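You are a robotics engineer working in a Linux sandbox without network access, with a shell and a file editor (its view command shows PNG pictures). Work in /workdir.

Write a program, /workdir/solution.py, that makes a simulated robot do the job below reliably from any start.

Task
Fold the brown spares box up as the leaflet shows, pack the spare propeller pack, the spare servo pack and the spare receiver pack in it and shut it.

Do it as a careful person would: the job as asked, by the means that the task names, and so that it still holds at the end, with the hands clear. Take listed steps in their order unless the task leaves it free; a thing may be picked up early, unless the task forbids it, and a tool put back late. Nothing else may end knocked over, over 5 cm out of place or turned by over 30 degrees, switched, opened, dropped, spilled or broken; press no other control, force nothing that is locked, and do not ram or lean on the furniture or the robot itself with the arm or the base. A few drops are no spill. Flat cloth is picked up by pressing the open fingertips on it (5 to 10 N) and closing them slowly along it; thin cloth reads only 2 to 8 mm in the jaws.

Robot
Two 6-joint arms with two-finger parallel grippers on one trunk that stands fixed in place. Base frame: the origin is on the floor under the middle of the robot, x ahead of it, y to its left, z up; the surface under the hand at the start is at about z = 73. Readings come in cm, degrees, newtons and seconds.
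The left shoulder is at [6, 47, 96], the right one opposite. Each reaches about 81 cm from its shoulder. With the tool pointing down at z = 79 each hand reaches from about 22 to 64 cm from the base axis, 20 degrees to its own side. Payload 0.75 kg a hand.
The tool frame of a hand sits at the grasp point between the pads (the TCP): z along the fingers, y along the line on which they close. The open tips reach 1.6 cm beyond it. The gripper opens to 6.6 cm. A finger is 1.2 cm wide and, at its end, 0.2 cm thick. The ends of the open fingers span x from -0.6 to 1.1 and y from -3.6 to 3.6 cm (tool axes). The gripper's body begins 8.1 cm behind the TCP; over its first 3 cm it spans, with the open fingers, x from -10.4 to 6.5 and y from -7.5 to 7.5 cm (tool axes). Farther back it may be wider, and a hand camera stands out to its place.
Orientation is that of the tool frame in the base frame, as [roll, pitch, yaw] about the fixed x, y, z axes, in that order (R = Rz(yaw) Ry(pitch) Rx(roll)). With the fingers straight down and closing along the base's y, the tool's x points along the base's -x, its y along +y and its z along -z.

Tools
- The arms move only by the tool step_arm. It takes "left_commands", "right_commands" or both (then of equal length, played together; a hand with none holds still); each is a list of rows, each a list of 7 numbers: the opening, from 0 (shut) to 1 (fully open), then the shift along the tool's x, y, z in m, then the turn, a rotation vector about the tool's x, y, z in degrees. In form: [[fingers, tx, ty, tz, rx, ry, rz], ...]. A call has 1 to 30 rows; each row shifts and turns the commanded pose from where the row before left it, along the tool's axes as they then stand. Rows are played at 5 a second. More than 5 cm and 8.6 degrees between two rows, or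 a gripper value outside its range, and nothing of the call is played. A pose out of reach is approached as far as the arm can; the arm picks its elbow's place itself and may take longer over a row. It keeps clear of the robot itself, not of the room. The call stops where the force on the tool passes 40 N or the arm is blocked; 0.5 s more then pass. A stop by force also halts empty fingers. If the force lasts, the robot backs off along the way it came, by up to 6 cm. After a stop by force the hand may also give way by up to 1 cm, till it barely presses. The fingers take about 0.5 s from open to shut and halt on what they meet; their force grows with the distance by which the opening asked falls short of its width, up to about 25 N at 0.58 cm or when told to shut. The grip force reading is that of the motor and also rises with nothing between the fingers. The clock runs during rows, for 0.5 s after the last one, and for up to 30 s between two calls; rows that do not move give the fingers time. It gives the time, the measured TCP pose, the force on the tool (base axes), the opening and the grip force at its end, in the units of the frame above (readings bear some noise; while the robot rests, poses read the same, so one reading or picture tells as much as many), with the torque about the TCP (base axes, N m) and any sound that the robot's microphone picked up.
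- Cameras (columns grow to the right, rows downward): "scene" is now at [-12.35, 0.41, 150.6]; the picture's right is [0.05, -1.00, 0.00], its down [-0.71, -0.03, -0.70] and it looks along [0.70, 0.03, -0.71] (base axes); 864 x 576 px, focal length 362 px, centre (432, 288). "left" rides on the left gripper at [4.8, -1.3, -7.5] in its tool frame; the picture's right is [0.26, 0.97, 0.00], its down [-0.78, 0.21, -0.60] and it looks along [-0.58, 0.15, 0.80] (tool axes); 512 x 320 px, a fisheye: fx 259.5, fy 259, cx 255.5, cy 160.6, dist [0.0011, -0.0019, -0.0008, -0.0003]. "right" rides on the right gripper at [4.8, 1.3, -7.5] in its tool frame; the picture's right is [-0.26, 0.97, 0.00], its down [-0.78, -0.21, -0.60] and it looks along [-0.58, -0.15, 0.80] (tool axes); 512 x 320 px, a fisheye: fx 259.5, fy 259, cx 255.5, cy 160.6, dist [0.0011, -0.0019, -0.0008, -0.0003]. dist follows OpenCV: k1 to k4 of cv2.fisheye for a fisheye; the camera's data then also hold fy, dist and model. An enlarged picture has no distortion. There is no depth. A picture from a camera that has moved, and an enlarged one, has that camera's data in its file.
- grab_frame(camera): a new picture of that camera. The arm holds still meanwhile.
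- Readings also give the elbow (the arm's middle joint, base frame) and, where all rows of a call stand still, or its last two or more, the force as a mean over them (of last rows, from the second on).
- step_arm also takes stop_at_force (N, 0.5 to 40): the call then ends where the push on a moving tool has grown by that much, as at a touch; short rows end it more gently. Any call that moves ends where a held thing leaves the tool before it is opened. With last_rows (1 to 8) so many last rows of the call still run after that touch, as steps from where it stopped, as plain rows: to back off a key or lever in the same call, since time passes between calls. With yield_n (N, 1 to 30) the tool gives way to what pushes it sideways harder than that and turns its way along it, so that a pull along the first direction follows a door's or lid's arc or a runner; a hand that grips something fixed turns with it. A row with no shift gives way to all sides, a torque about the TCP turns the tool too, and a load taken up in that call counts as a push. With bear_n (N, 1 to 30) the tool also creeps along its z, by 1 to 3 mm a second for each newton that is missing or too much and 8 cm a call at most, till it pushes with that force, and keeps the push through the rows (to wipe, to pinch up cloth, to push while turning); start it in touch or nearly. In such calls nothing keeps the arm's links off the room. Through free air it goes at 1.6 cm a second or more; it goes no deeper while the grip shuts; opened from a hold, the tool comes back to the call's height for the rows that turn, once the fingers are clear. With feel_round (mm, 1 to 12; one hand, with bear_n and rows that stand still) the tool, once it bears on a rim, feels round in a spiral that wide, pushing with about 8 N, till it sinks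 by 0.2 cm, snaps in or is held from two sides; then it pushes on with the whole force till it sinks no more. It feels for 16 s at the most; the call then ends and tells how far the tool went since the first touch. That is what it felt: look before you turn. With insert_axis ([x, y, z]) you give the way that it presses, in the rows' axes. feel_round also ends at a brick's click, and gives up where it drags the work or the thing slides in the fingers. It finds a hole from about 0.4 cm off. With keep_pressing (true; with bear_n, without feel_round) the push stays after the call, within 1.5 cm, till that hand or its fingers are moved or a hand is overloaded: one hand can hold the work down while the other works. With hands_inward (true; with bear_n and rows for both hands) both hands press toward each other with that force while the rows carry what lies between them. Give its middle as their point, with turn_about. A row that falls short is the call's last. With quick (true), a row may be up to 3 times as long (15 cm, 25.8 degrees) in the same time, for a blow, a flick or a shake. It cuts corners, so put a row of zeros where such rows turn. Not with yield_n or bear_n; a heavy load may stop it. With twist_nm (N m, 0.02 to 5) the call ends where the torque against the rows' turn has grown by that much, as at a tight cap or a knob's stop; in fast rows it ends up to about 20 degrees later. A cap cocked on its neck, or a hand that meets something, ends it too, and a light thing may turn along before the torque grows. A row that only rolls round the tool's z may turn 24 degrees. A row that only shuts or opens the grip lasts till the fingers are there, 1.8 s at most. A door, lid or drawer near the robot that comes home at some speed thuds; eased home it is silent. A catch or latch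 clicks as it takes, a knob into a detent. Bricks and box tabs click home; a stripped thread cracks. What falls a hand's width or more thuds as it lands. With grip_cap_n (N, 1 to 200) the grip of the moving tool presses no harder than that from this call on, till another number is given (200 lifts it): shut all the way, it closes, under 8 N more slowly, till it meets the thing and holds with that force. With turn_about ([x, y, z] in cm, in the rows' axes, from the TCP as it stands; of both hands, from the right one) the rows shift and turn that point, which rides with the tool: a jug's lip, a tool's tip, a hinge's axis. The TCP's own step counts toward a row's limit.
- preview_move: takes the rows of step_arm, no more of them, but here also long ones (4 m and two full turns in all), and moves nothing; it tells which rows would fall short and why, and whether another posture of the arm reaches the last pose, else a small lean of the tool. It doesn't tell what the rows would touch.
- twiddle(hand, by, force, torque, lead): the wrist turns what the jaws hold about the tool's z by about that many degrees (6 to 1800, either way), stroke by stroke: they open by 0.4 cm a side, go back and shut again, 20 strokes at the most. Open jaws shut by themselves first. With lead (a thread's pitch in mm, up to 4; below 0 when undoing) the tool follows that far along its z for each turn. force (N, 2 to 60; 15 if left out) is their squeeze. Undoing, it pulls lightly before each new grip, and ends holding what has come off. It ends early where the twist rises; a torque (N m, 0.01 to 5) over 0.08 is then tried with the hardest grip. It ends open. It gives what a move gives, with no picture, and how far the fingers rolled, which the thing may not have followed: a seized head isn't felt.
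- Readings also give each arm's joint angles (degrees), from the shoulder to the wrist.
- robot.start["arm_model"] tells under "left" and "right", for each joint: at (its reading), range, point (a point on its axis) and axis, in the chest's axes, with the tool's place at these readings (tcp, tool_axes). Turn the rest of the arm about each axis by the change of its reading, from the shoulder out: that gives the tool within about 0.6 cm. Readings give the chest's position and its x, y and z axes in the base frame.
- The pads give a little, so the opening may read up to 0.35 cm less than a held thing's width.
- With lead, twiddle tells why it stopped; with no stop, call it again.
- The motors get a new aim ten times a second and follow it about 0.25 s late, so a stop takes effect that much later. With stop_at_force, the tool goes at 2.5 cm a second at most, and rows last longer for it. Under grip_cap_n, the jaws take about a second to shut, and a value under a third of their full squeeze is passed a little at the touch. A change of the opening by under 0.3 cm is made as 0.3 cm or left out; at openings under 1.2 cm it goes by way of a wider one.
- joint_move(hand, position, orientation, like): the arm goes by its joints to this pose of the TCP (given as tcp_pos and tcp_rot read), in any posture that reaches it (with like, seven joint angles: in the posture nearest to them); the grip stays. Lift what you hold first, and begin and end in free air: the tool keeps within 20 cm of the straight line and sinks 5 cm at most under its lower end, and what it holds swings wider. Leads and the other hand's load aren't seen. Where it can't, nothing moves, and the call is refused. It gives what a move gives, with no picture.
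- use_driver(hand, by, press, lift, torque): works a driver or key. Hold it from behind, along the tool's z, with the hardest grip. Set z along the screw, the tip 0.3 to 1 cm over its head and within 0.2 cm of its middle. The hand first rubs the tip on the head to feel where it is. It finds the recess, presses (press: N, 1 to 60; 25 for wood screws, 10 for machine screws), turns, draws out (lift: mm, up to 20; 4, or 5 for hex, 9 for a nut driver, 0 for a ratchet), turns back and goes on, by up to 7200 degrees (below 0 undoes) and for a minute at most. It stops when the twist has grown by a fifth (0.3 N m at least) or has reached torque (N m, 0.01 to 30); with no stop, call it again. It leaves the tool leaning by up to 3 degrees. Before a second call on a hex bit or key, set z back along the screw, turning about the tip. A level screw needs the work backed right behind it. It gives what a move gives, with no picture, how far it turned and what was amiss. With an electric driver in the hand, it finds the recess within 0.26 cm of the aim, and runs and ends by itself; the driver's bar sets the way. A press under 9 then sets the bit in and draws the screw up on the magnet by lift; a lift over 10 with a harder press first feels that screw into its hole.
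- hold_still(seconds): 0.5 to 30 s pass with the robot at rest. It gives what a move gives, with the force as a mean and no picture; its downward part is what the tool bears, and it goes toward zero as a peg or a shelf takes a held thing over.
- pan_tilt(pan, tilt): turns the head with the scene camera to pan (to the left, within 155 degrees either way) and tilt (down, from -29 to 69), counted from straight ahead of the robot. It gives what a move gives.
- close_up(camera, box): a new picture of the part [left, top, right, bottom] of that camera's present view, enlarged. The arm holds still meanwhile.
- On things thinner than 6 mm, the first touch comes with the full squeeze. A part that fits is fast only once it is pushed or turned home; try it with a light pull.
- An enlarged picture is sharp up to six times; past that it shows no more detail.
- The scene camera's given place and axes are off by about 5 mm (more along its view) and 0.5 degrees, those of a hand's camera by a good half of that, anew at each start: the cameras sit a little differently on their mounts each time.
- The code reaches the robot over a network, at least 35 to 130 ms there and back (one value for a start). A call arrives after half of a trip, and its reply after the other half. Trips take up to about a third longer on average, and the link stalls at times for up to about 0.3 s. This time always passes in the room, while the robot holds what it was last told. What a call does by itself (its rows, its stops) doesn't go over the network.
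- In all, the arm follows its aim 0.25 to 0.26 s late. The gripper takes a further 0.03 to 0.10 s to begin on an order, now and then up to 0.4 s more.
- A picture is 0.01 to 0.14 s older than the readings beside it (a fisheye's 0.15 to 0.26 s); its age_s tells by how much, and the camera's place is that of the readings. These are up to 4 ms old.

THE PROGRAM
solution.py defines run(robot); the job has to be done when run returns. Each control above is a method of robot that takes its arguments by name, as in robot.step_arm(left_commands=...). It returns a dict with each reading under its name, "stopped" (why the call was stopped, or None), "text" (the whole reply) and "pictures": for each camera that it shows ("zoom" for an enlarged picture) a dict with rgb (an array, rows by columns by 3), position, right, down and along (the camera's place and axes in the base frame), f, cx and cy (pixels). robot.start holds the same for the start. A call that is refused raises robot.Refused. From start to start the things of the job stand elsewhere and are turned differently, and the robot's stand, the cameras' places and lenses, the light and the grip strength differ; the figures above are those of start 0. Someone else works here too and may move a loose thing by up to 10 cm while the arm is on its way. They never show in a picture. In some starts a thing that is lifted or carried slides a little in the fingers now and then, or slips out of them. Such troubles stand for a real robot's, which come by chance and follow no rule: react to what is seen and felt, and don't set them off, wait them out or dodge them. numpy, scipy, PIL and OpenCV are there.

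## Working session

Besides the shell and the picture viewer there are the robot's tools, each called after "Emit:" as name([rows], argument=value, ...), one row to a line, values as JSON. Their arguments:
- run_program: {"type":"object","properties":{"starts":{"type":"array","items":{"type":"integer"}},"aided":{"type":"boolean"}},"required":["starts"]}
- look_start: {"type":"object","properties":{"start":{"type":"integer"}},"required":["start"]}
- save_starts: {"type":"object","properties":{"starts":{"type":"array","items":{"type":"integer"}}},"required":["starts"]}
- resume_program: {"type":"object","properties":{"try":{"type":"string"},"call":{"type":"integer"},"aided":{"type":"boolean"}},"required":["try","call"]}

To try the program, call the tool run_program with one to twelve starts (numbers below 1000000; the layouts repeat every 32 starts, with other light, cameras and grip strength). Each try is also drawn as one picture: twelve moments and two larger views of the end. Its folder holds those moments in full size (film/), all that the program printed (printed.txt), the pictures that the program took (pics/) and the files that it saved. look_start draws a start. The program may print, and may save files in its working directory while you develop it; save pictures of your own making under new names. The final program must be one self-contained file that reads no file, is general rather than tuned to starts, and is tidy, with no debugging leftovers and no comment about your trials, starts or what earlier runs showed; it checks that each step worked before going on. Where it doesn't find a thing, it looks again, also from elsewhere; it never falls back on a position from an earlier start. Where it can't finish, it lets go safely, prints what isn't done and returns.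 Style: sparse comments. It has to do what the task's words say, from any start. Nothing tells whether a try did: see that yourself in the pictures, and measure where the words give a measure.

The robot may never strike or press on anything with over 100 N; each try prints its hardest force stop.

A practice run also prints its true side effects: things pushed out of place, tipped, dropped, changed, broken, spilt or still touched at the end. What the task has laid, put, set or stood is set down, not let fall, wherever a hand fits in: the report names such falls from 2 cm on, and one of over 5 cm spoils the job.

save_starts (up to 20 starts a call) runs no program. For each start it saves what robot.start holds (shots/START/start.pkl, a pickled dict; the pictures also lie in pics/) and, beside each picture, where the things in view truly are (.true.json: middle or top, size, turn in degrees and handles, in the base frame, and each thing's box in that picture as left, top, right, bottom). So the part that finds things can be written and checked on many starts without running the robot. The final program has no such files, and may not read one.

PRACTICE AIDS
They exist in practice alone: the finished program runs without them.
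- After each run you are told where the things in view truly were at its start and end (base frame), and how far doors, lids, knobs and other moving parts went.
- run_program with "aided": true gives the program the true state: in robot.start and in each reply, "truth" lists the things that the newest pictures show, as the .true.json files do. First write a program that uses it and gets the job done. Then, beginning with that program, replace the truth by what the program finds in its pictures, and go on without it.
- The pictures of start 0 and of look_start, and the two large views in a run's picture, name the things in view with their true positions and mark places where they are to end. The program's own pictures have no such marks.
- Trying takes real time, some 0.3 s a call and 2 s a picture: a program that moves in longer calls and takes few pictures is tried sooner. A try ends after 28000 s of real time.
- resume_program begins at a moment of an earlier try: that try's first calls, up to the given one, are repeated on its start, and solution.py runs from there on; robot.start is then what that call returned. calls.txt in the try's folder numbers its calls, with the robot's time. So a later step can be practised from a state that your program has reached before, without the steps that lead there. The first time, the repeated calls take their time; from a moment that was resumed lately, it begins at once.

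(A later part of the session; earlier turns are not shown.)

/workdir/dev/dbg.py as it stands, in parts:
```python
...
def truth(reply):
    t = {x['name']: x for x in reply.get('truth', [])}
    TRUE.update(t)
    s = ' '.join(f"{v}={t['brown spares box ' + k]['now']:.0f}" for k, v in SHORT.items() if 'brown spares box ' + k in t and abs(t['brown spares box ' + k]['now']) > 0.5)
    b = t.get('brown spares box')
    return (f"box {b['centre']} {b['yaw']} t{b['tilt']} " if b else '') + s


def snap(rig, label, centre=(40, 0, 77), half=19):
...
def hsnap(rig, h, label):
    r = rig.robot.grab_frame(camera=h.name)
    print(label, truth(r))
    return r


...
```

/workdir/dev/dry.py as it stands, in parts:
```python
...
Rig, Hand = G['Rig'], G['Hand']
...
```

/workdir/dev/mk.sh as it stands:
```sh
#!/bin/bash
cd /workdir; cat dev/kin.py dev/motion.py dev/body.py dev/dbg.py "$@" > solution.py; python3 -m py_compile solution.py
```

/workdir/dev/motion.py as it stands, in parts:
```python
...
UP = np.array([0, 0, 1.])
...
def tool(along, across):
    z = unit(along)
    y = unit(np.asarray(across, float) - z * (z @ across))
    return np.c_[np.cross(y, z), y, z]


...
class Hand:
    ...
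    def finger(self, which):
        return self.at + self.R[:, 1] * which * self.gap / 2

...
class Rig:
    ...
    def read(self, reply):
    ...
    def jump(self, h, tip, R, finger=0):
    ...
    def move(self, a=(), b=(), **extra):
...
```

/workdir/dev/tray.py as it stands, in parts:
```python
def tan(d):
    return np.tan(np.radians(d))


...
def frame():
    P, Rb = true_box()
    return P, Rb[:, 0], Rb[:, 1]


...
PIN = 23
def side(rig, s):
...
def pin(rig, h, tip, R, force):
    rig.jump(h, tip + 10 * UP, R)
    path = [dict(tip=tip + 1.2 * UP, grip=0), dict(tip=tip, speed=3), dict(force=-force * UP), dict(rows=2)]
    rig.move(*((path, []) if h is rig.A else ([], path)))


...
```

```bash
cd /workdir
cat >> dev/tray.py <<'E'


def front_roll(rig):
    A, B = rig.A, rig.B
    P, ex, ey = frame()
    pin(rig, B, P(0, 3.5, .5), tool(-ey * .9 - UP, ex), PIN)

    def at(y, z, lean, gap, fy, fz):
        return dict(tip=P(0, y, z), R=tool(ey * tan(lean) - UP, -ey), finger=-1, grip=gap / 6.6, force=fy * ey + fz * UP, speed=4)
    rig.jump(A, P(0, -20.5, 8), tool(ey * tan(40) - UP, -ey))
    rig.move([dict(grip=0), at(-20.5, 1.5, 40, 0, 0, 0), at(-20.2, .2, 40, 0, 0, -4), at(-18.4, .2, 40, 0, 5, -4)])
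    for row in ((-18.2, .4, 40, 0, 4, 2), (-17.6, 1.8, 40, 0, 4, 4), (-16.6, 3.8, 40, 0, 4, 4), (-15, 5.6, 40, 0, 4, 3), (-13, 7, 40, 0, 5, 2), (-10.8, 7.8, 40, 0, 5, 1),
                (-8.6, 8.1, 30, 1.5, 8, -1), (-6.8, 7.6, 18, 4.5, 7, -5), (-5.6, 6.4, 10, 4.8, 5, -8), (-5.1, 5.0, 4, 4.6, 3, -10), (-5.3, 3.7, 0, 4.0, 2, -9),
                (-6, 2.6, -3, 3.2, 2, -6), (-7, 1.8, -5, 2.2, 2, -3), (-8.2, 1.4, -5, 1.0, 2, 0), (-8.8, 1.4, -5, 0, 2, 0)):
        rig.move([at(*row), dict(rows=1)])
        p = A.finger(-1) - P(0, 0)
        hsnap(rig, A, f'{row[:2]} y={p @ ey:.1f} z={p[2]:.1f} gap={A.gap:.1f} F={A.felt.round().tolist()}')
    snap(rig, 'pinched', P(0, -8, 3), 12)
    rig.move([dict(grip=.4, force=0 * UP), dict(rows=2), dict(tip=A.tip + 10 * UP)], [dict(rows=6), dict(force=0 * UP), dict(tip=B.tip + 9 * UP + 3 * ey)])
    snap(rig, 'rolled')
E
cat > dev/r.py <<'E'

def run(robot):
    rig = Rig(robot)
    snap(rig, 'start')
    front_roll(rig)
E
python3 - <<'E'
s=open('/workdir/dev/dbg.py').read()
s=s.replace("""abs(t['brown spares box ' + k]['now']) > 0.5""","""abs(t['brown spares box ' + k]['now']) > 1.5""")
s=s.replace("""f"box {b['centre']} {b['yaw']} t{b['tilt']} \"""","""f"box {b['centre'][0]},{b['centre'][1]},{b['yaw']:.0f} {'t' + str(b['tilt']) + ' ' if b['tilt'] else ''}\"""")
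open('/workdir/dev/dbg.py','w').write(s)
E
dev/mk.sh dev/tray.py dev/r.py; python3 dev/dry.py 39.7,6.6,180 'front_roll(rig)' | cut -c1-110; tail -2 runs/025_start1/calls.txt
```

```text
j B q1<39 q3 50>50 q4 36..36 q5 -79..-79 | d 19.4 plat 17.9 low 12.4 far 44
m B q1<51 q3 53>65 q4 30..35 q5 -96..-82 | d 20.0 plat 15.6 low 2.4 far 46
j A q1<22 q3 -60>-60 q4 47..47 q5 37..37 | d 21.3 plat 19.3 low 10.0 far 48
m A q1<36 q3 -60>-73 q4 41..47 q5 37..53 | d 21.3 plat 19.3 low 2.2 far 50
m A q1<35 q3 -73>-73 q4 41..41 q5 51..51 | d 21.1 plat 19.3 low 2.3 far 50
m A q1<34 q3 -72>-72 q4 41..41 q5 47..49 | d 20.3 plat 19.3 low 3.1 far 49
m A q1<32 q3 -71>-69 q4 41..41 q5 42..46 | d 19.2 plat 19.3 low 4.5 far 49
m A q1<29 q3 -69>-67 q4 41..41 q5 37..41 | d 17.6 plat 19.3 low 6.2 far 49
m A q1<27 q3 -67>-65 q4 41..41 q5 31..35 | d 15.7 plat 19.3 low 7.9 far 48
m A q1<26 q3 -65>-64 q4 40..41 q5 27..30 | d 13.7 plat 19.3 low 9.3 far 48
m A q1<25 q3 -55>-45 q4 38..38 q5 3..15 | d 10.2 plat 19.4 low 10.8 far 48
m A q1<28 q3 -33>-22 q4 39..41 q5 -20..-9 | d 7.3 plat 19.3 low 12.4 far 48
m A q1<31 q3 -16>-11 q4 43..46 q5 -33..-27 | d 4.7 plat 19.4 low 13.3 far 48
m A q1<35 q3 -7>-4 q4 49..51 q5 -41..-37 | d 3.2 plat 19.4 low 12.8 far 48
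m A q1<38 q3 -2>0 q4 52..54 q5 -44..-42 | d 2.4 plat 19.3 low 11.7 far 48
m A q1<40 q3 1>3 q4 55..56 q5 -46..-45 | d 2.5 plat 18.9 low 10.5 far 48
m A q1<41 q3 3>4 q4 56..56 q5 -48..-47 | d 3.2 plat 18.5 low 9.6 far 48
m A q1<41 q3 4>4 q4 55..55 q5 -47..-47 | d 4.4 plat 18.4 low 9.2 far 48
m A q1<41 q3 4>4 q4 55..55 q5 -47..-47 | d 4.5 plat 18.4 low 9.1 far 49
m A q1<41 q3 4>4 q4 55..68 q5 -47..-46 B q1<51 q3 65>56 q4 30..35 q5 -96..-87 | d 3.2 plat 15.6 low 2.4 far 49
114 172.0 s step_arm
115 172.1 s close_up
```

```bash
cd /workdir && ls && cat dev/motion.py && cat dev/tray.py && cat dev/r.py
```

```text
__pycache__
dev
pics
runs
shots
solution.py
start0


TIP, JAW = np.array([0.25, 0, 1.6]), 3.3
STIFF = np.array([72, 225, 240, 58, 85, 20])
UP = np.array([0, 0, 1.])


def unit(v):
    v = np.asarray(v, float)
    return v / np.linalg.norm(v)


def tool(along, across):
    z = unit(along)
    y = unit(np.asarray(across, float) - z * (z @ across))
    return np.c_[np.cross(y, z), y, z]


def turn_between(A, B):
    return Rot.from_matrix(A.T @ B).as_rotvec()


class Stuck(Exception):
    pass


class Hand:
    def __init__(self, name, side):
        self.name, self.side = name, side
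        self.chain = Chain([6, 47 * side, 96])
        self.cmd = self.tip = self.R = self.q = None
        self.lead, self.force, self.grip = np.zeros(6), np.zeros(3), 1.0
        self.shift, self.twist = np.zeros(3), np.eye(3)

    def joints(self, tip, R):
        Rm = R @ self.twist.T
        return self.chain.ik(tip - self.shift - Rm @ TIP, Rm, self.q)

    def finger(self, which):
        return self.at + self.R[:, 1] * which * self.gap / 2

    def command(self, q, force):
        p, R, J = self.chain.fk(q, True)
        lever = J[2] + np.cross(J[3:].T, -12 * R[:, 2])[:, 2]
        sag = np.radians(lever * [0, 0.025, 0.016, 0.1, 0.06, 0])
        band = np.radians([0.27, 0.0140 * abs(lever[1]), 0.34, 0.12, 0.15, 0.12])
        self.lead = np.clip(self.lead + 4 * (q - self.q), -band, band)
        self.q = q
        Jt = J[:3] + np.cross(J[3:].T, R @ TIP).T
        qc = q + sag + self.lead + Jt.T @ force / 100 / STIFF
        if (qc < LIMITS[:, 0]).any() or (qc > LIMITS[:, 1]).any():
            raise Stuck(f'the {self.name} arm is at the end of a joint {np.degrees(qc).round()}')
        return self.chain.fk(qc)

    def rows(self, path):
        out = []
        for w in path:
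            tip, R = np.asarray(w.get('tip', self.tip), float), w.get('R', self.R)
            force, grip = np.asarray(w.get('force', self.force), float), w.get('grip', self.grip)
            tip = tip - R[:, 1] * w.get('finger', 0) * JAW * grip
            t0, R0, f0, g0 = self.tip, self.R, self.force, self.grip
            turn = turn_between(R0, R)
            n = max(np.linalg.norm(tip - t0) * 5 / w.get('speed', 10), np.degrees(np.linalg.norm(turn)) / 6.5,
                    np.linalg.norm(force - f0) / 3, w.get('rows', 1))
            n = int(np.ceil(n - 1e-6))
            for k in range(1, n + 1):
                s = k / n
                q = self.joints(t0 + (tip - t0) * s, R0 @ Rot.from_rotvec(turn * s).as_matrix())
                if q is None:
                    raise Stuck(f'the {self.name} hand cannot reach {np.round(tip)}')
                p, Rc = self.command(q, f0 + (force - f0) * s)
                step, spin = p - self.cmd[0], turn_between(self.cmd[1], Rc)
                m = int(np.ceil(max(np.linalg.norm(step) / 4.8, np.degrees(np.linalg.norm(spin)) / 8.4, 1e-6)))
                for _ in range(m):
                    out.append([g0 + (grip - g0) * s, *(self.cmd[1].T @ step / m / 100), *np.degrees(spin / m)])
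                    self.cmd = (self.cmd[0] + step / m, self.cmd[1] @ Rot.from_rotvec(spin / m).as_matrix())
            self.tip, self.R, self.force, self.grip = tip, R, force, grip
        return out


class Rig:
    def __init__(self, robot):
        self.robot = robot
        self.A, self.B = Hand('left', 1), Hand('right', -1)
        self.read(robot.start)
        for h in (self.A, self.B):
            self.sync(h)

    def read(self, reply):
        self.last = reply
        for h in (self.A, self.B):
            R = Rot.from_euler('xyz', reply[h.name + '_tcp_rot'], degrees=True).as_matrix()
            h.read = (np.array(reply[h.name + '_tcp_pos'], float), R)
            h.at = h.read[0] + R @ TIP + h.shift
            h.gap = reply[h.name + '_finger_gap']
            h.felt = np.array(reply.get(h.name + '_mean force', reply[h.name + '_wrist_force']), float)

    def sync(self, h):
        h.q = h.chain.ik(*h.read, h.q)
        h.lead, h.force = np.zeros(6), np.zeros(3)
        h.tip, h.R = h.at, h.read[1] @ h.twist
        h.cmd = h.command(h.q, h.force)

    def jump(self, h, tip, R, finger=0):
        tip = tip - R[:, 1] * finger * JAW
        h.q = None
        q = h.joints(np.asarray(tip, float), R)
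        if q is None:
            raise Stuck(f'the {h.name} hand cannot reach {np.round(tip)}')
        h.q = q
        h.lead, h.force = np.zeros(6), np.zeros(3)
        h.cmd = h.command(q, h.force)
        h.tip, h.R = np.asarray(tip, float), R
        angles = Rot.from_matrix(h.cmd[1]).as_euler('xyz', degrees=True)
        like = np.insert(np.degrees(q) * [-h.side, 1, 1, -h.side, 1, -h.side], 2, 0)
        self.read(self.robot.joint_move(hand=h.name, position=h.cmd[0].tolist(), orientation=angles.tolist(), like=like.tolist()))

    def move(self, a=(), b=(), **extra):
        rows = {h: h.rows(path) for h, path in ((self.A, a), (self.B, b)) if len(path) or h.force.any()}
        n = max(len(r) for r in rows.values())
        for h, r in rows.items():
            r += [[h.grip, 0, 0, 0, 0, 0, 0]] * (n - len(r))
        for k in range(0, n, 30):
            reply = self.robot.step_arm(**{h.name + '_commands': np.array(r[k:k + 30]).tolist() for h, r in rows.items()}, **extra)
            self.read(reply)
            short = [line for line in reply['text'].splitlines() if 'out of reach' in line]
            if reply['stopped'] or short:
                raise Stuck(reply['stopped'] or short[0])

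    def go(self, h, path, other=(), **extra):
        self.move(*((path, other) if h is self.A else (other, path)), **extra)


def tan(d):
    return np.tan(np.radians(d))


def sincos(d):
    return np.sin(np.radians(d)), np.cos(np.radians(d))


def frame():
    P, Rb = true_box()
    return P, Rb[:, 0], Rb[:, 1]


def drag(rig, goal, yaw):
    A, B = rig.A, rig.B
    P, Rb = true_box()
    G = rz(np.radians(yaw))
    spots = {A: (0, -4), B: (0, 20)}
    for h, s in ((B, -1), (A, 1)):
        rig.jump(h, P(*spots[h], 10), tool(G[:, 1] * s * tan(20) - UP, G[:, 0]))
    rig.move(*[[dict(tip=P(*spots[h], 1.5), grip=0), dict(tip=P(*spots[h], .3), speed=3), dict(force=-7 * UP), dict(rows=2)] for h in (A, B)])
    n = int(np.linalg.norm(P(0, 0)[:2] - goal) + abs(wrap(np.radians(yaw) - np.arctan2(Rb[1, 0], Rb[0, 0]))) * 20) + 2
    to = {h: np.array([*goal, 73.3]) + G @ [*spots[h], 0] for h in (A, B)}
    rig.move(*[[dict(tip=to[h], force=-7 * UP + 6 * unit(to[h] - h.tip), rows=1 + n), dict(rows=2)] for h in (A, B)])
    rig.move(*[[dict(force=0 * UP), dict(tip=h.tip + 10 * UP)] for h in (A, B)])
    snap(rig, 'dragged')


PIN = 23


def side(rig, s):
    A, B = rig.A, rig.B
    P, ex, ey = frame()
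    out = ex * s
    RB = tool(-ey * .9 - UP, ex)
    RA = tool(-out * tan(12) + ey * tan(12 if s > 0 else 20) - UP, ex - s * ey * tan(13))
    y, L, H = -4.5, 4.75, 17

    def at(x, z, **more):
        return dict(tip=P(s * x, y, z), finger=s, **more)

    def where():
        p = A.finger(s) - P(0, 0)
        return p @ out, p[2]

    def state(label):
        hsnap(rig, A, f'{label} F={A.felt.round().tolist()} x={where()[0]:.2f} z={where()[1] - za:.2f}')
    rig.jump(A, P(14.8 * s, y, 10), RA, s)
    rig.jump(B, P(s, -.5, 8), RB)
    rig.move([dict(grip=1), at(14.8, 1.5), at(14.8, .2, speed=3), dict(force=-6 * UP), dict(rows=2)],
             [dict(tip=P(s, -.5, 1.5), grip=0), dict(tip=P(s, -.5, .5), speed=3), dict(force=-PIN * UP), dict(rows=2)])
    za = where()[1]
    rig.move([at(13.2, za, force=-7 * UP, speed=3), dict(force=-H * out - 6 * UP, rows=5), dict(rows=2)], [dict(rows=3), dict(force=-PIN * UP + 0.55 * H * out, rows=5)])
    x0 = where()[0]
    state(f'push za={za:.2f}')

    def arc(a):
        sn, cs = sincos(min(a, 30))
        return at(x0 - L * (1 - cs), za + L * sincos(a)[0], force=-H * out + UP * min(a / 12, 1) * ((7 - H * sn) / cs + 4), speed=3)
    aim = 25
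    rig.move([arc(a) for a in (0, 6, 12, 18, aim)] + [dict(rows=1)])
    for _ in range(5):
        state(f'a{aim:.0f}')
        angle = np.degrees(np.arcsin(np.clip((where()[1] - za) / L, -1, 1)))
        if angle > 28:
            break
        aim += max(3, 0.7 * (31 - angle))
        rig.move([arc(aim), dict(rows=1)])
    rig.move([dict(force=0 * UP), at(14.6, 2.4, speed=5), at(14.4, za, speed=4), dict(force=-5 * UP)],
             [dict(force=-PIN * UP, rows=6), dict(force=0 * UP), dict(tip=P(s, -.5, 1.5)), dict(tip=P(0, 3, 1.5)), dict(tip=P(0, 3, .5), speed=4), dict(force=-PIN * UP)])
    state('free')

    def arc2(a):
        sn, cs = sincos(a)
        r = np.interp(a, [75, 135], [3.3, 3.0])
        z = np.interp(a, [15, 45, 75], [0, 2.0, 3.2]) if a < 78 else r * sn
        x = L * cs - (L * sn - z) * tan(12) if a < 78 else r * cs
        push = -out * np.interp(a, [15, 45, 75, 135], [13, 10, 8, 7]) + UP * np.interp(a, [15, 25, 45, 75, 135], [0, 6, 2, -1, -9])
        return at(x0 + .5 - L + x, za + z, grip=np.interp(a, [60, 90], [1, .6]), force=push, speed=3)
    rig.move([at(13.0, za, speed=3), dict(force=-12 * out - 4 * UP)], [dict(force=-PIN * UP + 4 * out)])
    for angles in ((15, 22, 30), (45, 60), (75, 90, 105), (120, 133)):
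        rig.move([arc2(a) for a in angles] + [dict(rows=1)])
        state(f'b{angles[-1]}')
    print(clearance(rig))
    rig.robot.hold_still(seconds=4)
    state('held')
    rig.move([dict(arc2(120), force=-3 * out), dict(arc2(100), force=0 * UP), at(10.5, 4.0, speed=4, grip=.8), at(11, 11)], [dict(force=-PIN * UP)])
    rig.move([], [dict(force=0 * UP), dict(tip=B.tip + 9 * UP + 3 * ey)])
    snap(rig, 'free')


def pin(rig, h, tip, R, force):
    rig.jump(h, tip + 10 * UP, R)
    path = [dict(tip=tip + 1.2 * UP, grip=0), dict(tip=tip, speed=3), dict(force=-force * UP), dict(rows=2)]
    rig.move(*((path, []) if h is rig.A else ([], path)))


def spin(axis, degrees):
    return Rot.from_rotvec(unit(axis) * np.radians(degrees)).as_matrix()


def twist_flap(rig, h, hinge, axis, flap, along, reach, angles, label=''):
    """Grips a flap that runs from hinge along flap, and turns it about axis."""
    normal = np.cross(axis, flap)

    def pose(a, back=0, flip=1, **more):
        S = spin(axis, a)
        return dict(tip=hinge + S @ (flap * reach - along * back), R=S @ tool(along, normal * flip), **more)
    flip = min((1, -1), key=lambda f: abs(h.joints(pose(angles[-1] / 2, 0, f)['tip'], pose(angles[-1] / 2, 0, f)['R'])[5]))
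    rig.jump(h, **pose(0, 7, flip))
    rig.go(h, [dict(grip=.7), pose(0, 0, flip, speed=6), dict(grip=0, rows=3), dict(rows=2)])
    hsnap(rig, h, f'{label} gap {h.gap}')
    done = 0
    for goal in angles:
        rig.go(h, [pose(a, 0, flip) for a in np.linspace(done, goal, 2 + int((goal - done) / 13))[1:]] + [dict(rows=1)])
        done = goal
        hsnap(rig, h, f'{label} {goal} gap {h.gap} F {h.felt.round()}')
    rig.go(h, [pose(a, 0, flip) for a in np.linspace(done, done - 65, 6)[1:]] + [dict(grip=.3), dict(rows=2), pose(done - 65, 7, flip)])
    hsnap(rig, h, f'{label} free')


def front_ears(rig):
    A, B = rig.A, rig.B
    P, ex, ey = frame()
    pin(rig, B, P(0, 11.5, .5), tool(-ey * .9 - UP, ex), 15)
    for s in (1, -1):
        sn, cs = sincos(82)
        up = UP * sn + ex * s * cs
        twist_flap(rig, A, P(8.65 * s, -8.81, .15) + up * 2.3, -s * up, -ey, -up, 4.1, (50, 100, 130, 150), 'ear')
    rig.move([], [dict(force=0 * UP), dict(tip=B.tip + 9 * UP + 3 * ey)])
    snap(rig, 'ears')


def front_lift(rig):
    A, B = rig.A, rig.B
    P, ex, ey = frame()
    pin(rig, B, P(0, 1, .5), tool(-ey * .9 - UP, ex), PIN)
    RA = tool(ey * tan(22) - UP, -ey)
    L, H = 9.5, 13

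    def at(y, z, **more):
        return dict(tip=P(0, -y, z), finger=1, **more)

    def where():
        p = A.finger(1) - P(0, 0)
        return -p @ ey, p[2]

    def state(label):
        hsnap(rig, A, f'{label} F={A.felt.round().tolist()} y={where()[0]:.2f} z={where()[1] - za:.2f}')
    rig.jump(A, P(0, -20.2, 8), RA, 1)
    rig.move([dict(grip=1), at(20.2, 1.5), at(20.2, .2, speed=3), dict(force=-6 * UP), dict(rows=2)])
    za = where()[1]
    rig.move([at(18.7, za, force=-7 * UP, speed=3), dict(force=H * ey - 6 * UP, rows=4), dict(rows=2)], [dict(rows=3), dict(force=-PIN * UP - 0.3 * H * ey, rows=4)])
    y0 = where()[0]
    state(f'push za={za:.2f}')

    def arc(a):
        sn, cs = sincos(a)
        return at(y0 - L * (1 - cs), za + L * sn, force=H * (ey * cs - UP * sn) + min(a / 15, 1) * 5.5 * (UP * cs + ey * sn), speed=4)
    for angles in ((0, 5, 10, 15), (20, 25), (30,), (35,)):
        rig.move([arc(a) for a in angles] + [dict(rows=1)])
        state(f'a{angles[-1]}')
    rig.move([dict(force=0 * UP), at(20.5, 5.5), at(20.5, 3)], [dict(force=-PIN * UP)])
    state('free')
    rig.move([dict(tip=A.tip + 6 * UP)], [dict(force=0 * UP), dict(tip=B.tip + 9 * UP + 3 * ey)])
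    snap(rig, 'lifted')


def front_roll(rig):
    A, B = rig.A, rig.B
    P, ex, ey = frame()
    pin(rig, B, P(0, 3.5, .5), tool(-ey * .9 - UP, ex), PIN)

    def at(y, z, lean, gap, fy, fz):
        return dict(tip=P(0, y, z), R=tool(ey * tan(lean) - UP, -ey), finger=-1, grip=gap / 6.6, force=fy * ey + fz * UP, speed=4)
    rig.jump(A, P(0, -20.5, 8), tool(ey * tan(40) - UP, -ey))
    rig.move([dict(grip=0), at(-20.5, 1.5, 40, 0, 0, 0), at(-20.2, .2, 40, 0, 0, -4), at(-18.4, .2, 40, 0, 5, -4)])
    for row in ((-18.2, .4, 40, 0, 4, 2), (-17.6, 1.8, 40, 0, 4, 4), (-16.6, 3.8, 40, 0, 4, 4), (-15, 5.6, 40, 0, 4, 3), (-13, 7, 40, 0, 5, 2), (-10.8, 7.8, 40, 0, 5, 1),
                (-8.6, 8.1, 30, 1.5, 8, -1), (-6.8, 7.6, 18, 4.5, 7, -5), (-5.6, 6.4, 10, 4.8, 5, -8), (-5.1, 5.0, 4, 4.6, 3, -10), (-5.3, 3.7, 0, 4.0, 2, -9),
                (-6, 2.6, -3, 3.2, 2, -6), (-7, 1.8, -5, 2.2, 2, -3), (-8.2, 1.4, -5, 1.0, 2, 0), (-8.8, 1.4, -5, 0, 2, 0)):
        rig.move([at(*row), dict(rows=1)])
        p = A.finger(-1) - P(0, 0)
        hsnap(rig, A, f'{row[:2]} y={p @ ey:.1f} z={p[2]:.1f} gap={A.gap:.1f} F={A.felt.round().tolist()}')
    snap(rig, 'pinched', P(0, -8, 3), 12)
    rig.move([dict(grip=.4, force=0 * UP), dict(rows=2), dict(tip=A.tip + 10 * UP)], [dict(rows=6), dict(force=0 * UP), dict(tip=B.tip + 9 * UP + 3 * ey)])
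    snap(rig, 'rolled')

def run(robot):
    rig = Rig(robot)
    snap(rig, 'start')
    front_roll(rig)
```

```bash
cd /workdir && cat dev/kin.py dev/body.py dev/dbg.py dev/dry.py dev/last.sh dev/mont.py; ls runs | tail -8
```

```text
import numpy as np
from scipy.spatial.transform import Rotation as Rot

UPPER, FORE, HAND, BEND = 30.585, 30.0, 19.97, np.radians(11.23)
TOOL = np.array([[0, 0, 1.], [0, 1, 0], [-1, 0, 0]])
LIMITS = np.radians([[-175, 175], [-104, 70], [2, 178], [-175, 175], [-105, 126], [-175, 175]])


def rx(a):
    c, s = np.cos(a), np.sin(a)
    return np.array([[1, 0, 0], [0, c, -s], [0, s, c]])


def ry(a):
    c, s = np.cos(a), np.sin(a)
    return np.array([[c, 0, s], [0, 1, 0], [-s, 0, c]])


def rz(a):
    c, s = np.cos(a), np.sin(a)
    return np.array([[c, -s, 0], [s, c, 0], [0, 0, 1]])


def wrap(a):
    return (a + np.pi) % (2 * np.pi) - np.pi


class Chain:
    def __init__(self, shoulder):
        self.s = np.array(shoulder, float)

    def fk(self, q, jac=False):
        A = rz(q[0])
        elbow = self.s + A @ ry(q[1] + BEND) @ [0, 0, UPPER]
        B = A @ ry(q[1] + q[2] - np.pi / 2)
        wrist = elbow + B[:, 0] * FORE
        C = B @ rx(q[3])
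        D = C @ ry(q[4])
        p = wrist + D[:, 0] * HAND
        R = D @ rx(q[5]) @ TOOL
        if not jac:
            return p, R
        axes = np.array([[0, 0, 1], A[:, 1], A[:, 1], B[:, 0], C[:, 1], D[:, 0]])
        pts = np.array([self.s, self.s, elbow, wrist, wrist, wrist])
        return p, R, np.vstack([np.cross(axes, p - pts).T, axes.T])

    def ik(self, p, R, near=None):
        w = p - R[:, 2] * HAND - self.s
        d = np.linalg.norm(w)
        if d > UPPER + FORE - 0.02:
            return None
        q0 = np.arctan2(w[1], w[0])
        up = np.arctan2(w[2], np.hypot(w[0], w[1]))
        a = np.arccos((UPPER ** 2 + d * d - FORE ** 2) / (2 * UPPER * d))
        b = np.arccos((FORE ** 2 + d * d - UPPER ** 2) / (2 * FORE * d))
        q1 = np.pi / 2 - up - a - BEND
        q2 = b - up - q1 + np.pi / 2
        M = (rz(q0) @ ry(b - up)).T @ R @ TOOL.T
        q4 = np.arccos(np.clip(M[0, 0], -1, 1))
        q3, q5 = np.arctan2(M[1, 0], -M[2, 0]), np.arctan2(M[0, 1], M[0, 2])
        q = np.array([q0, q1, q2, q3, q4, q5])
        if near is not None:
            f = np.array([q0, q1, q2, wrap(q3 + np.pi), -q4, wrap(q5 + np.pi)])
            if np.abs(f - near).sum() < np.abs(q - near).sum():
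                return f
        return q


def _block(x0, x1, y0, y1, z0, z1, step=0.8):
    g = [np.linspace(a, b, max(2, int(abs(b - a) / step) + 2)) for a, b in ((x0, x1), (y0, y1), (z0, z1))]
    P = np.stack(np.meshgrid(*g, indexing='ij'), -1)
    keep = np.ones(P.shape[:3], bool)
    keep[1:-1, 1:-1, 1:-1] = False
    return P[keep]


def hand_points(gap, side):
    parts = [_block(-2, 2.3, -7.5, 7.5, -7.3, -10.5), _block(-4.3, -2, -6, 6, -8.5, -11), _block(-4.3, 1.5, -2.5, 2.5, -11, -14),
             _block(-11, -4, -2.4, 2.4, -9.5, -14), _block(3.5, 6.3, -1.3 * side - 1.3, -1.3 * side + 1.3, -6.4, -9), _block(-2.9, 2.9, -2.9, 2.9, -13, -23)]
    fingers = []
    for z in np.linspace(1.6, -7.3, 24):
        x0, x1 = np.interp(-z, [-1.6, 5.2, 6, 7.3], [-0.3, -2.8, -2.5, -1.5]), np.interp(-z, [-1.6, 5.2, 6, 7.3], [0.8, 3.2, 3.0, 1.5])
        y0, y1 = np.interp(-z, [-1.6, 6], [0, 0.3]), np.interp(-z, [-1.6, 4.6, 7.3], [0.2, 2.6, 2.6])
        b = _block(x0, x1, gap / 2 + y0, gap / 2 + y1, z, z, 0.5)
        fingers += [b, b * [1, -1, 1]]
    return np.vstack(parts), np.vstack(fingers)


def arm_points(h, tip, R, grip):
    body, fingers = hand_points(grip * 6.6, h.side)
    p = np.asarray(tip) - R @ TIP
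    q = h.chain.ik(p, R)
    pts = [p + body @ R.T, p + fingers @ R.T]
    if q is not None:
        Bm = rz(q[0]) @ ry(q[1] + q[2] - np.pi / 2)
        pts.append(p - R[:, 2] * HAND + _block(-30, 0, -2.8, 2.8, -2.8, 2.8, 1.5) @ Bm.T)
    return np.vstack(pts), q


def clearance(rig, a=None, b=None):
    from scipy.spatial import cKDTree
    a = a or (rig.A.tip, rig.A.R, rig.A.grip)
    b = b or (rig.B.tip, rig.B.R, rig.B.grip)
    (PA, qa), (PB, qb) = arm_points(rig.A, *a), arm_points(rig.B, *b)
    d = cKDTree(PA).query(PB)[0].min()
    plat = [np.hypot(np.maximum(P[:, 0] - 14.3, 0), np.maximum(P[:, 2] - 91.2, 0)).min() for P in (PA, PB)]
    qs = ['--' if q is None else np.round(np.degrees(q[2:])).astype(int).tolist() for q in (qa, qb)]
    return f'hands {d:.1f} plat {plat[0]:.1f} {plat[1]:.1f} q {qs[0]} {qs[1]}'


SHORT = {'right side': 'rs', 'left side': 'ls', 'right front ear': 'rfe', 'left front ear': 'lfe', 'front wall': 'fw', 'wall top': 'top',
         'inner wall': 'iw', 'right back ear': 'rbe', 'left back ear': 'lbe', 'back wall': 'bw', 'lid': 'lid', 'right lid wing': 'rw',
         'left lid wing': 'lw', 'lid flap': 'flap'}
TRUE = {}


def truth(reply):
    t = {x['name']: x for x in reply.get('truth', [])}
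    TRUE.update(t)
    s = ' '.join(f"{v}={t['brown spares box ' + k]['now']:.0f}" for k, v in SHORT.items() if 'brown spares box ' + k in t and abs(t['brown spares box ' + k]['now']) > 1.5)
    b = t.get('brown spares box')
    return (f"box {b['centre'][0]},{b['centre'][1]},{b['yaw']:.0f} {'t' + str(b['tilt']) + ' ' if b['tilt'] else ''}" if b else '') + s


def snap(rig, label, centre=(40, 0, 77), half=19):
    c = rig.robot.start['pictures'].get('scene') if rig.robot.start.get('pictures') else None
    if c is None or 'scene' in TRUE:
        if 'scene' not in TRUE:
            TRUE['scene'] = rig.robot.grab_frame(camera='scene')['pictures']['scene']
        c = TRUE['scene']
    v = np.array(centre) - c['position']
    z = v @ c['along']
    u, w, h = c['cx'] + c['f'] * (v @ c['right']) / z, c['cy'] + c['f'] * (v @ c['down']) / z, half * c['f'] / z
    r = rig.robot.close_up(camera='scene', box=[int(u - 1.5 * h), int(w - h), int(u + 1.5 * h), int(w + h)])
    print(label, truth(r))
    return r


def tell(rig, label, clear=True):
    print(label, *(f"{n} err{np.round(h.at - h.tip, 2).tolist()} F{np.round(h.felt, 1).tolist()}" for n, h in (('A', rig.A), ('B', rig.B))),
          [l for l in rig.last['text'].splitlines() if 'sound' in l or 'hear' in l or 'click' in l] or '', clearance(rig) if clear else '')


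def true_box():
    b = TRUE['brown spares box']
    R = rz(np.radians(b['yaw']))
    c = np.array([*b['centre'][:2], 73.0])
    return (lambda x, y, z=0: c + R @ [x, y, z]), R


def hsnap(rig, h, label):
    r = rig.robot.grab_frame(camera=h.name)
    print(label, truth(r))
    return r


LOG = []
_read = Rig.read


def _logged(self, reply):
    _read(self, reply)
    odd = [l for l in reply['text'].splitlines() if not l.startswith(('time_s', 'left', 'right', 'chest', 'head pan', 'stops so far'))]
    if odd and self.A.cmd is not None:
        print('  >>', *odd)
    if self.A.cmd is not None:
        import pickle
        LOG.append({h.name: dict(cmd=h.cmd, read=h.read, felt=h.felt, moment=reply[h.name + '_moment'], aim=h.tip, force=h.force, q=h.q, lead=h.lead) for h in (self.A, self.B)})
        pickle.dump(LOG, open('log.pkl', 'wb'))


Rig.read = _logged
"""python3 dev/dry.py 'cx,cy,yaw' 'statement' : dry run of steps in solution.py, prints joint ranges and clearances per move"""
import sys, io, contextlib, pickle
import numpy as np
from scipy.spatial import cKDTree
G = {}
exec(open('/workdir/solution.py').read(), G)
cx, cy, yaw = map(float, sys.argv[1].split(','))
G['TRUE']['brown spares box'] = dict(centre=[cx, cy, 73.1], yaw=yaw, tilt=0)
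for n in ('snap', 'hsnap', 'tell'):
    G[n] = lambda *a, **k: None
G['print'] = lambda *a, **k: None
Rig, Hand = G['Rig'], G['Hand']
start = pickle.load(open('/workdir/shots/1/start.pkl', 'rb'))
class Fake:
    def __getattr__(self, n):
        return lambda **k: dict(start, stopped=None, text='')
fake = Fake(); fake.start = start
Rig.read = G['_read']
rig = Rig(fake)
def echo(self, reply):
    for h in (self.A, self.B):
        h.at, h.gap = h.tip, h.grip * 6.6
Rig.read = echo
trace = {}
_cmd = Hand.command
def cmd(self, q, force):
    trace.setdefault(self, []).append(q)
    return _cmd(self, q, force)
Hand.command = cmd
def look(h, q, grip):
    p, R = h.chain.fk(q)
    P, _ = G['arm_points'](h, p + R @ G['TIP'], R, grip)
    body = p + G['hand_points'](grip * 6.6, h.side)[0] @ R.T
    return P, body[:, 2].min() - 73
def report(kind, g0):
    T = {h: trace.get(h, [h.q]) for h in (rig.A, rig.B)}
    n = max(map(len, T.values()))
    d = plat = low = 99; far = 0
    for k in sorted(set(list(range(0, n, 3)) + [n - 1])):
        S = [look(h, T[h][min(k, len(T[h]) - 1)], h.grip) for h in T]
        d = min(d, cKDTree(S[0][0]).query(S[1][0][::2])[0].min())
        for (P, l), h in zip(S, T):
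            if h in trace:
                plat = min(plat, np.hypot(np.maximum(P[:, 0] - 14.3, 0), np.maximum(P[:, 2] - 91.2, 0)).min()); low = min(low, l)
                far = max(far, (P[:, 0] - (P[:, 2] - 73) * .2)[P[:, 2] < 100].max(initial=0))
    s = ''
    for h, name in ((rig.A, 'A'), (rig.B, 'B')):
        if h in trace:
            Q = np.degrees(trace[h])
            s += f' {name} q1<{Q[:,1].max():.0f} q3 {Q[0,3]:.0f}>{Q[-1,3]:.0f} q4 {Q[:,4].min():.0f}..{Q[:,4].max():.0f} q5 {Q[:,5].min():.0f}..{Q[:,5].max():.0f}'
    print(f'{kind}{s} | d {d:.1f} plat {plat:.1f} low {low:.1f} far {far:.0f}')
    trace.clear()
for name in ('move', 'jump'):
    def wrapd(f, name):
        def g(self, *a, **k):
            trace.clear(); r = f(self, *a, **k); report(name[0], None); return r
        return g
    setattr(Rig, name, wrapd(getattr(Rig, name), name))
G['rig'] = rig
try:
    exec(sys.argv[2], G)
except G['Stuck'] as e:
    print('STUCK', e)
#!/bin/bash
# montage of the pictures of the newest run: last.sh cols width [first] [count] [pattern]
d=${RUN:-$(ls -d runs/* | tail -1)}; echo $d
fs=$(ls $d/pics/*${5}.png | grep -v /000_ | tail -n +${3:-1} | head -${4:-99})
python3 dev/mont.py $1 $2 $fs
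import sys
from PIL import Image
# usage: mont.py cols width files...
cols=int(sys.argv[1]); w=int(sys.argv[2]); fs=sys.argv[3:]
ims=[Image.open(f).convert('RGB') for f in fs]
ims=[i.resize((w,int(i.height*w/i.width)),Image.LANCZOS) for i in ims]
h=max(i.height for i in ims); rows=(len(ims)+cols-1)//cols
W=Image.new('RGB',(cols*w,rows*h))
from PIL import ImageDraw
d=ImageDraw.Draw(W)
for k,i in enumerate(ims):
    W.paste(i,((k%cols)*w,(k//cols)*h)); d.text(((k%cols)*w+3,(k//cols)*h+3),fs[k].split('/')[-1][:-4],fill=(255,255,0))
W.save('/tmp/m.png')
018_start1
019_start1
020_start1
021_start1
022_start1
023_start1
024_start1
025_start1
```

Emit:
resume_program(try="025_start1", call=115, aided=true)

```text
start 1: the program crashed; ended at 183 s after 6 calls; force stops 1, the hardest at 40 N; side effects: spares box is still touched; picture: runs/026_start1/film.png
truly, at the start (base frame, cm): brown spares box middle [43.8, 7.8, 73.1], turned -174.0 degrees; spare propeller pack middle [42.7, -34.8, 73.9], turned -165.0 degrees; brown spares box inside top [43.8, 7.6, 73.3], turned -174.0 degrees; spare servo pack middle [37.0, 32.9, 74.0], turned 39.0 degrees; spare receiver pack middle [47.3, 41.4, 74.0], turned 45.0 degrees; brown spares box inner wall middle [42.1, 24.6, 73.1], turned to 0.0 degrees (shut 90.0, open 0.0); brown spares box wall top middle [42.4, 22.0, 73.1], turned to -0.0 degrees (shut 90.0, open 0.0); brown spares box front wall middle [42.6, 19.3, 73.1], turned to -0.0 degrees (shut 90.0, open 0.0); brown spares box left front ear middle [53.6, 20.6, 73.1], turned to -0.0 degrees (shut 90.0, open 0.0); brown spares box right front ear middle [31.7, 18.4, 73.1], turned to -0.0 degrees (shut 90.0, open 0.0); brown spares box right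 back ear middle [34.0, -4.7, 73.1], turned to 0.0 degrees (shut 90.0, open 0.0); brown spares box left side middle [54.8, 8.9, 73.1], turned to 0.0 degrees (shut 90.0, open 0.0); brown spares box right side middle [32.8, 6.7, 73.1], turned to 0.0 degrees (shut 90.0, open 0.0); brown spares box right lid wing middle [36.1, -15.9, 73.1], turned to 0.0 degrees (shut 90.0, open 0.0); brown spares box back wall middle [44.9, -3.7, 73.1], turned to -0.0 degrees (shut 90.0, open 0.0); brown spares box lid middle [46.0, -14.6, 73.1], turned to 0.0 degrees (shut 90.0, open 0.0)
truly, at the end (base frame, cm): brown spares box middle [39.9, 6.6, 73.1], turned -179.0 degrees; spare propeller pack middle [42.7, -34.8, 73.9], turned -165.0 degrees; brown spares box inside top [39.9, 6.4, 73.3], turned -179.0 degrees; spare servo pack middle [37.0, 32.9, 74.0], turned 39.0 degrees; spare receiver pack middle [47.3, 41.4, 74.0], turned 45.0 degrees; brown spares box inner wall middle [39.7, 23.3, 74.1], turned to 3.0 degrees (shut 90.0, open 0.0); brown spares box wall top middle [39.7, 20.8, 73.2], turned to 16.2 degrees (shut 90.0, open 0.0); brown spares box back wall middle [40.0, -4.9, 73.2], turned to 0.1 degrees (shut 90.0, open 0.0); brown spares box front wall middle [39.7, 18.1, 73.1], turned to -0.0 degrees (shut 90.0, open 0.0); brown spares box right side middle [30.8, 6.5, 75.5], turned to 78.6 degrees (shut 90.0, open 0.0); brown spares box left side middle [49.0, 6.7, 75.5], turned to 79.6 degrees (shut 90.0, open 0.0); brown spares box right back ear middle [30.9, -5.0, 75.4], turned to -1.0 degrees (shut 90.0, open 0.0); brown spares box left back ear middle [49.2, -4.8, 75.4], turned to -1.0 degrees (shut 90.0, open 0.0); brown spares box right front ear middle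 [33.5, 16.0, 76.0], turned to 77.4 degrees (shut 90.0, open 0.0); brown spares box left front ear middle [46.1, 16.2, 76.0], turned to 76.6 degrees (shut 90.0, open 0.0); brown spares box lid middle [40.2, -15.9, 73.2], turned to -0.2 degrees (shut 90.0, open 0.0)
truly, parts that move: brown spares box inner wall turns from 90 (shut) to 0 (open) degrees: 0 at the start, 0 to 13.5 on the way, 3 at the end; brown spares box wall top turns from 90 (shut) to 0 (open) degrees: -0 at the start, -0 to 16.2 on the way, 16.2 at the end; brown spares box front wall turns from 90 (shut) to 0 (open) degrees: -0 at the start, -0 to 3.1 on the way, -0 at the end; brown spares box left front ear turns from 90 (shut) to 0 (open) degrees: -0 at the start, -1.9 to 149 on the way, 76.6 at the end; brown spares box right front ear turns from 90 (shut) to 0 (open) degrees: -0 at the start, -1 to 148.3 on the way, 77.4 at the end; brown spares box right back ear turns from 90 (shut) to 0 (open) degrees: 0 at the start, -1 to 0 on the way, -1 at the end; brown spares box left side turns from 90 (shut) to 0 (open) degrees: 0 at the start, 0 to 87.8 on the way, 79.6 at the end; brown spares box right side turns from 90 (shut) to 0 (open) degrees: 0 at the start, 0 to 85.8 on the way, 78.6 at the end
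start box 39.7,6.6,-179 rs=79 ls=80 rfe=78 lfe=77 top=14
  >> stopped in row 15 (left hand): the force on the tool passed its limit at 40 N (the readings are from after the stop); the commanded pose is now the measured one
Traceback (most recent call last):
  File "solution.py", line 497, in run
    front_roll(rig)
    ~~~~~~~~~~^^^^^
  File "solution.py", line 483, in front_roll
    rig.move([dict(grip=0), at(-20.5, 1.5, 40, 0, 0, 0), at(-20.2, .2, 40, 0, 0, -4), at(-18.4, .2, 40, 0, 5, -4)])
    ~~~~~~~~^^^^^^^^^^^^^^^^^^^^^^^^^^^^^^^^^^^^^^^^^^^^^^^^^^^^^^^^^^^^^^^^^^^^^^^^^^^^^^^^^^^^^^^^^^^^^^^^^^^^^^^
  File "solution.py", line 194, in move
    raise Stuck(reply['stopped'] or short[0])
<run_path>.Stuck: stopped in row 15 (left hand): the force on the tool passed its limit at 40 N (the readings are from after the stop); the commanded pose is now the measured one
```

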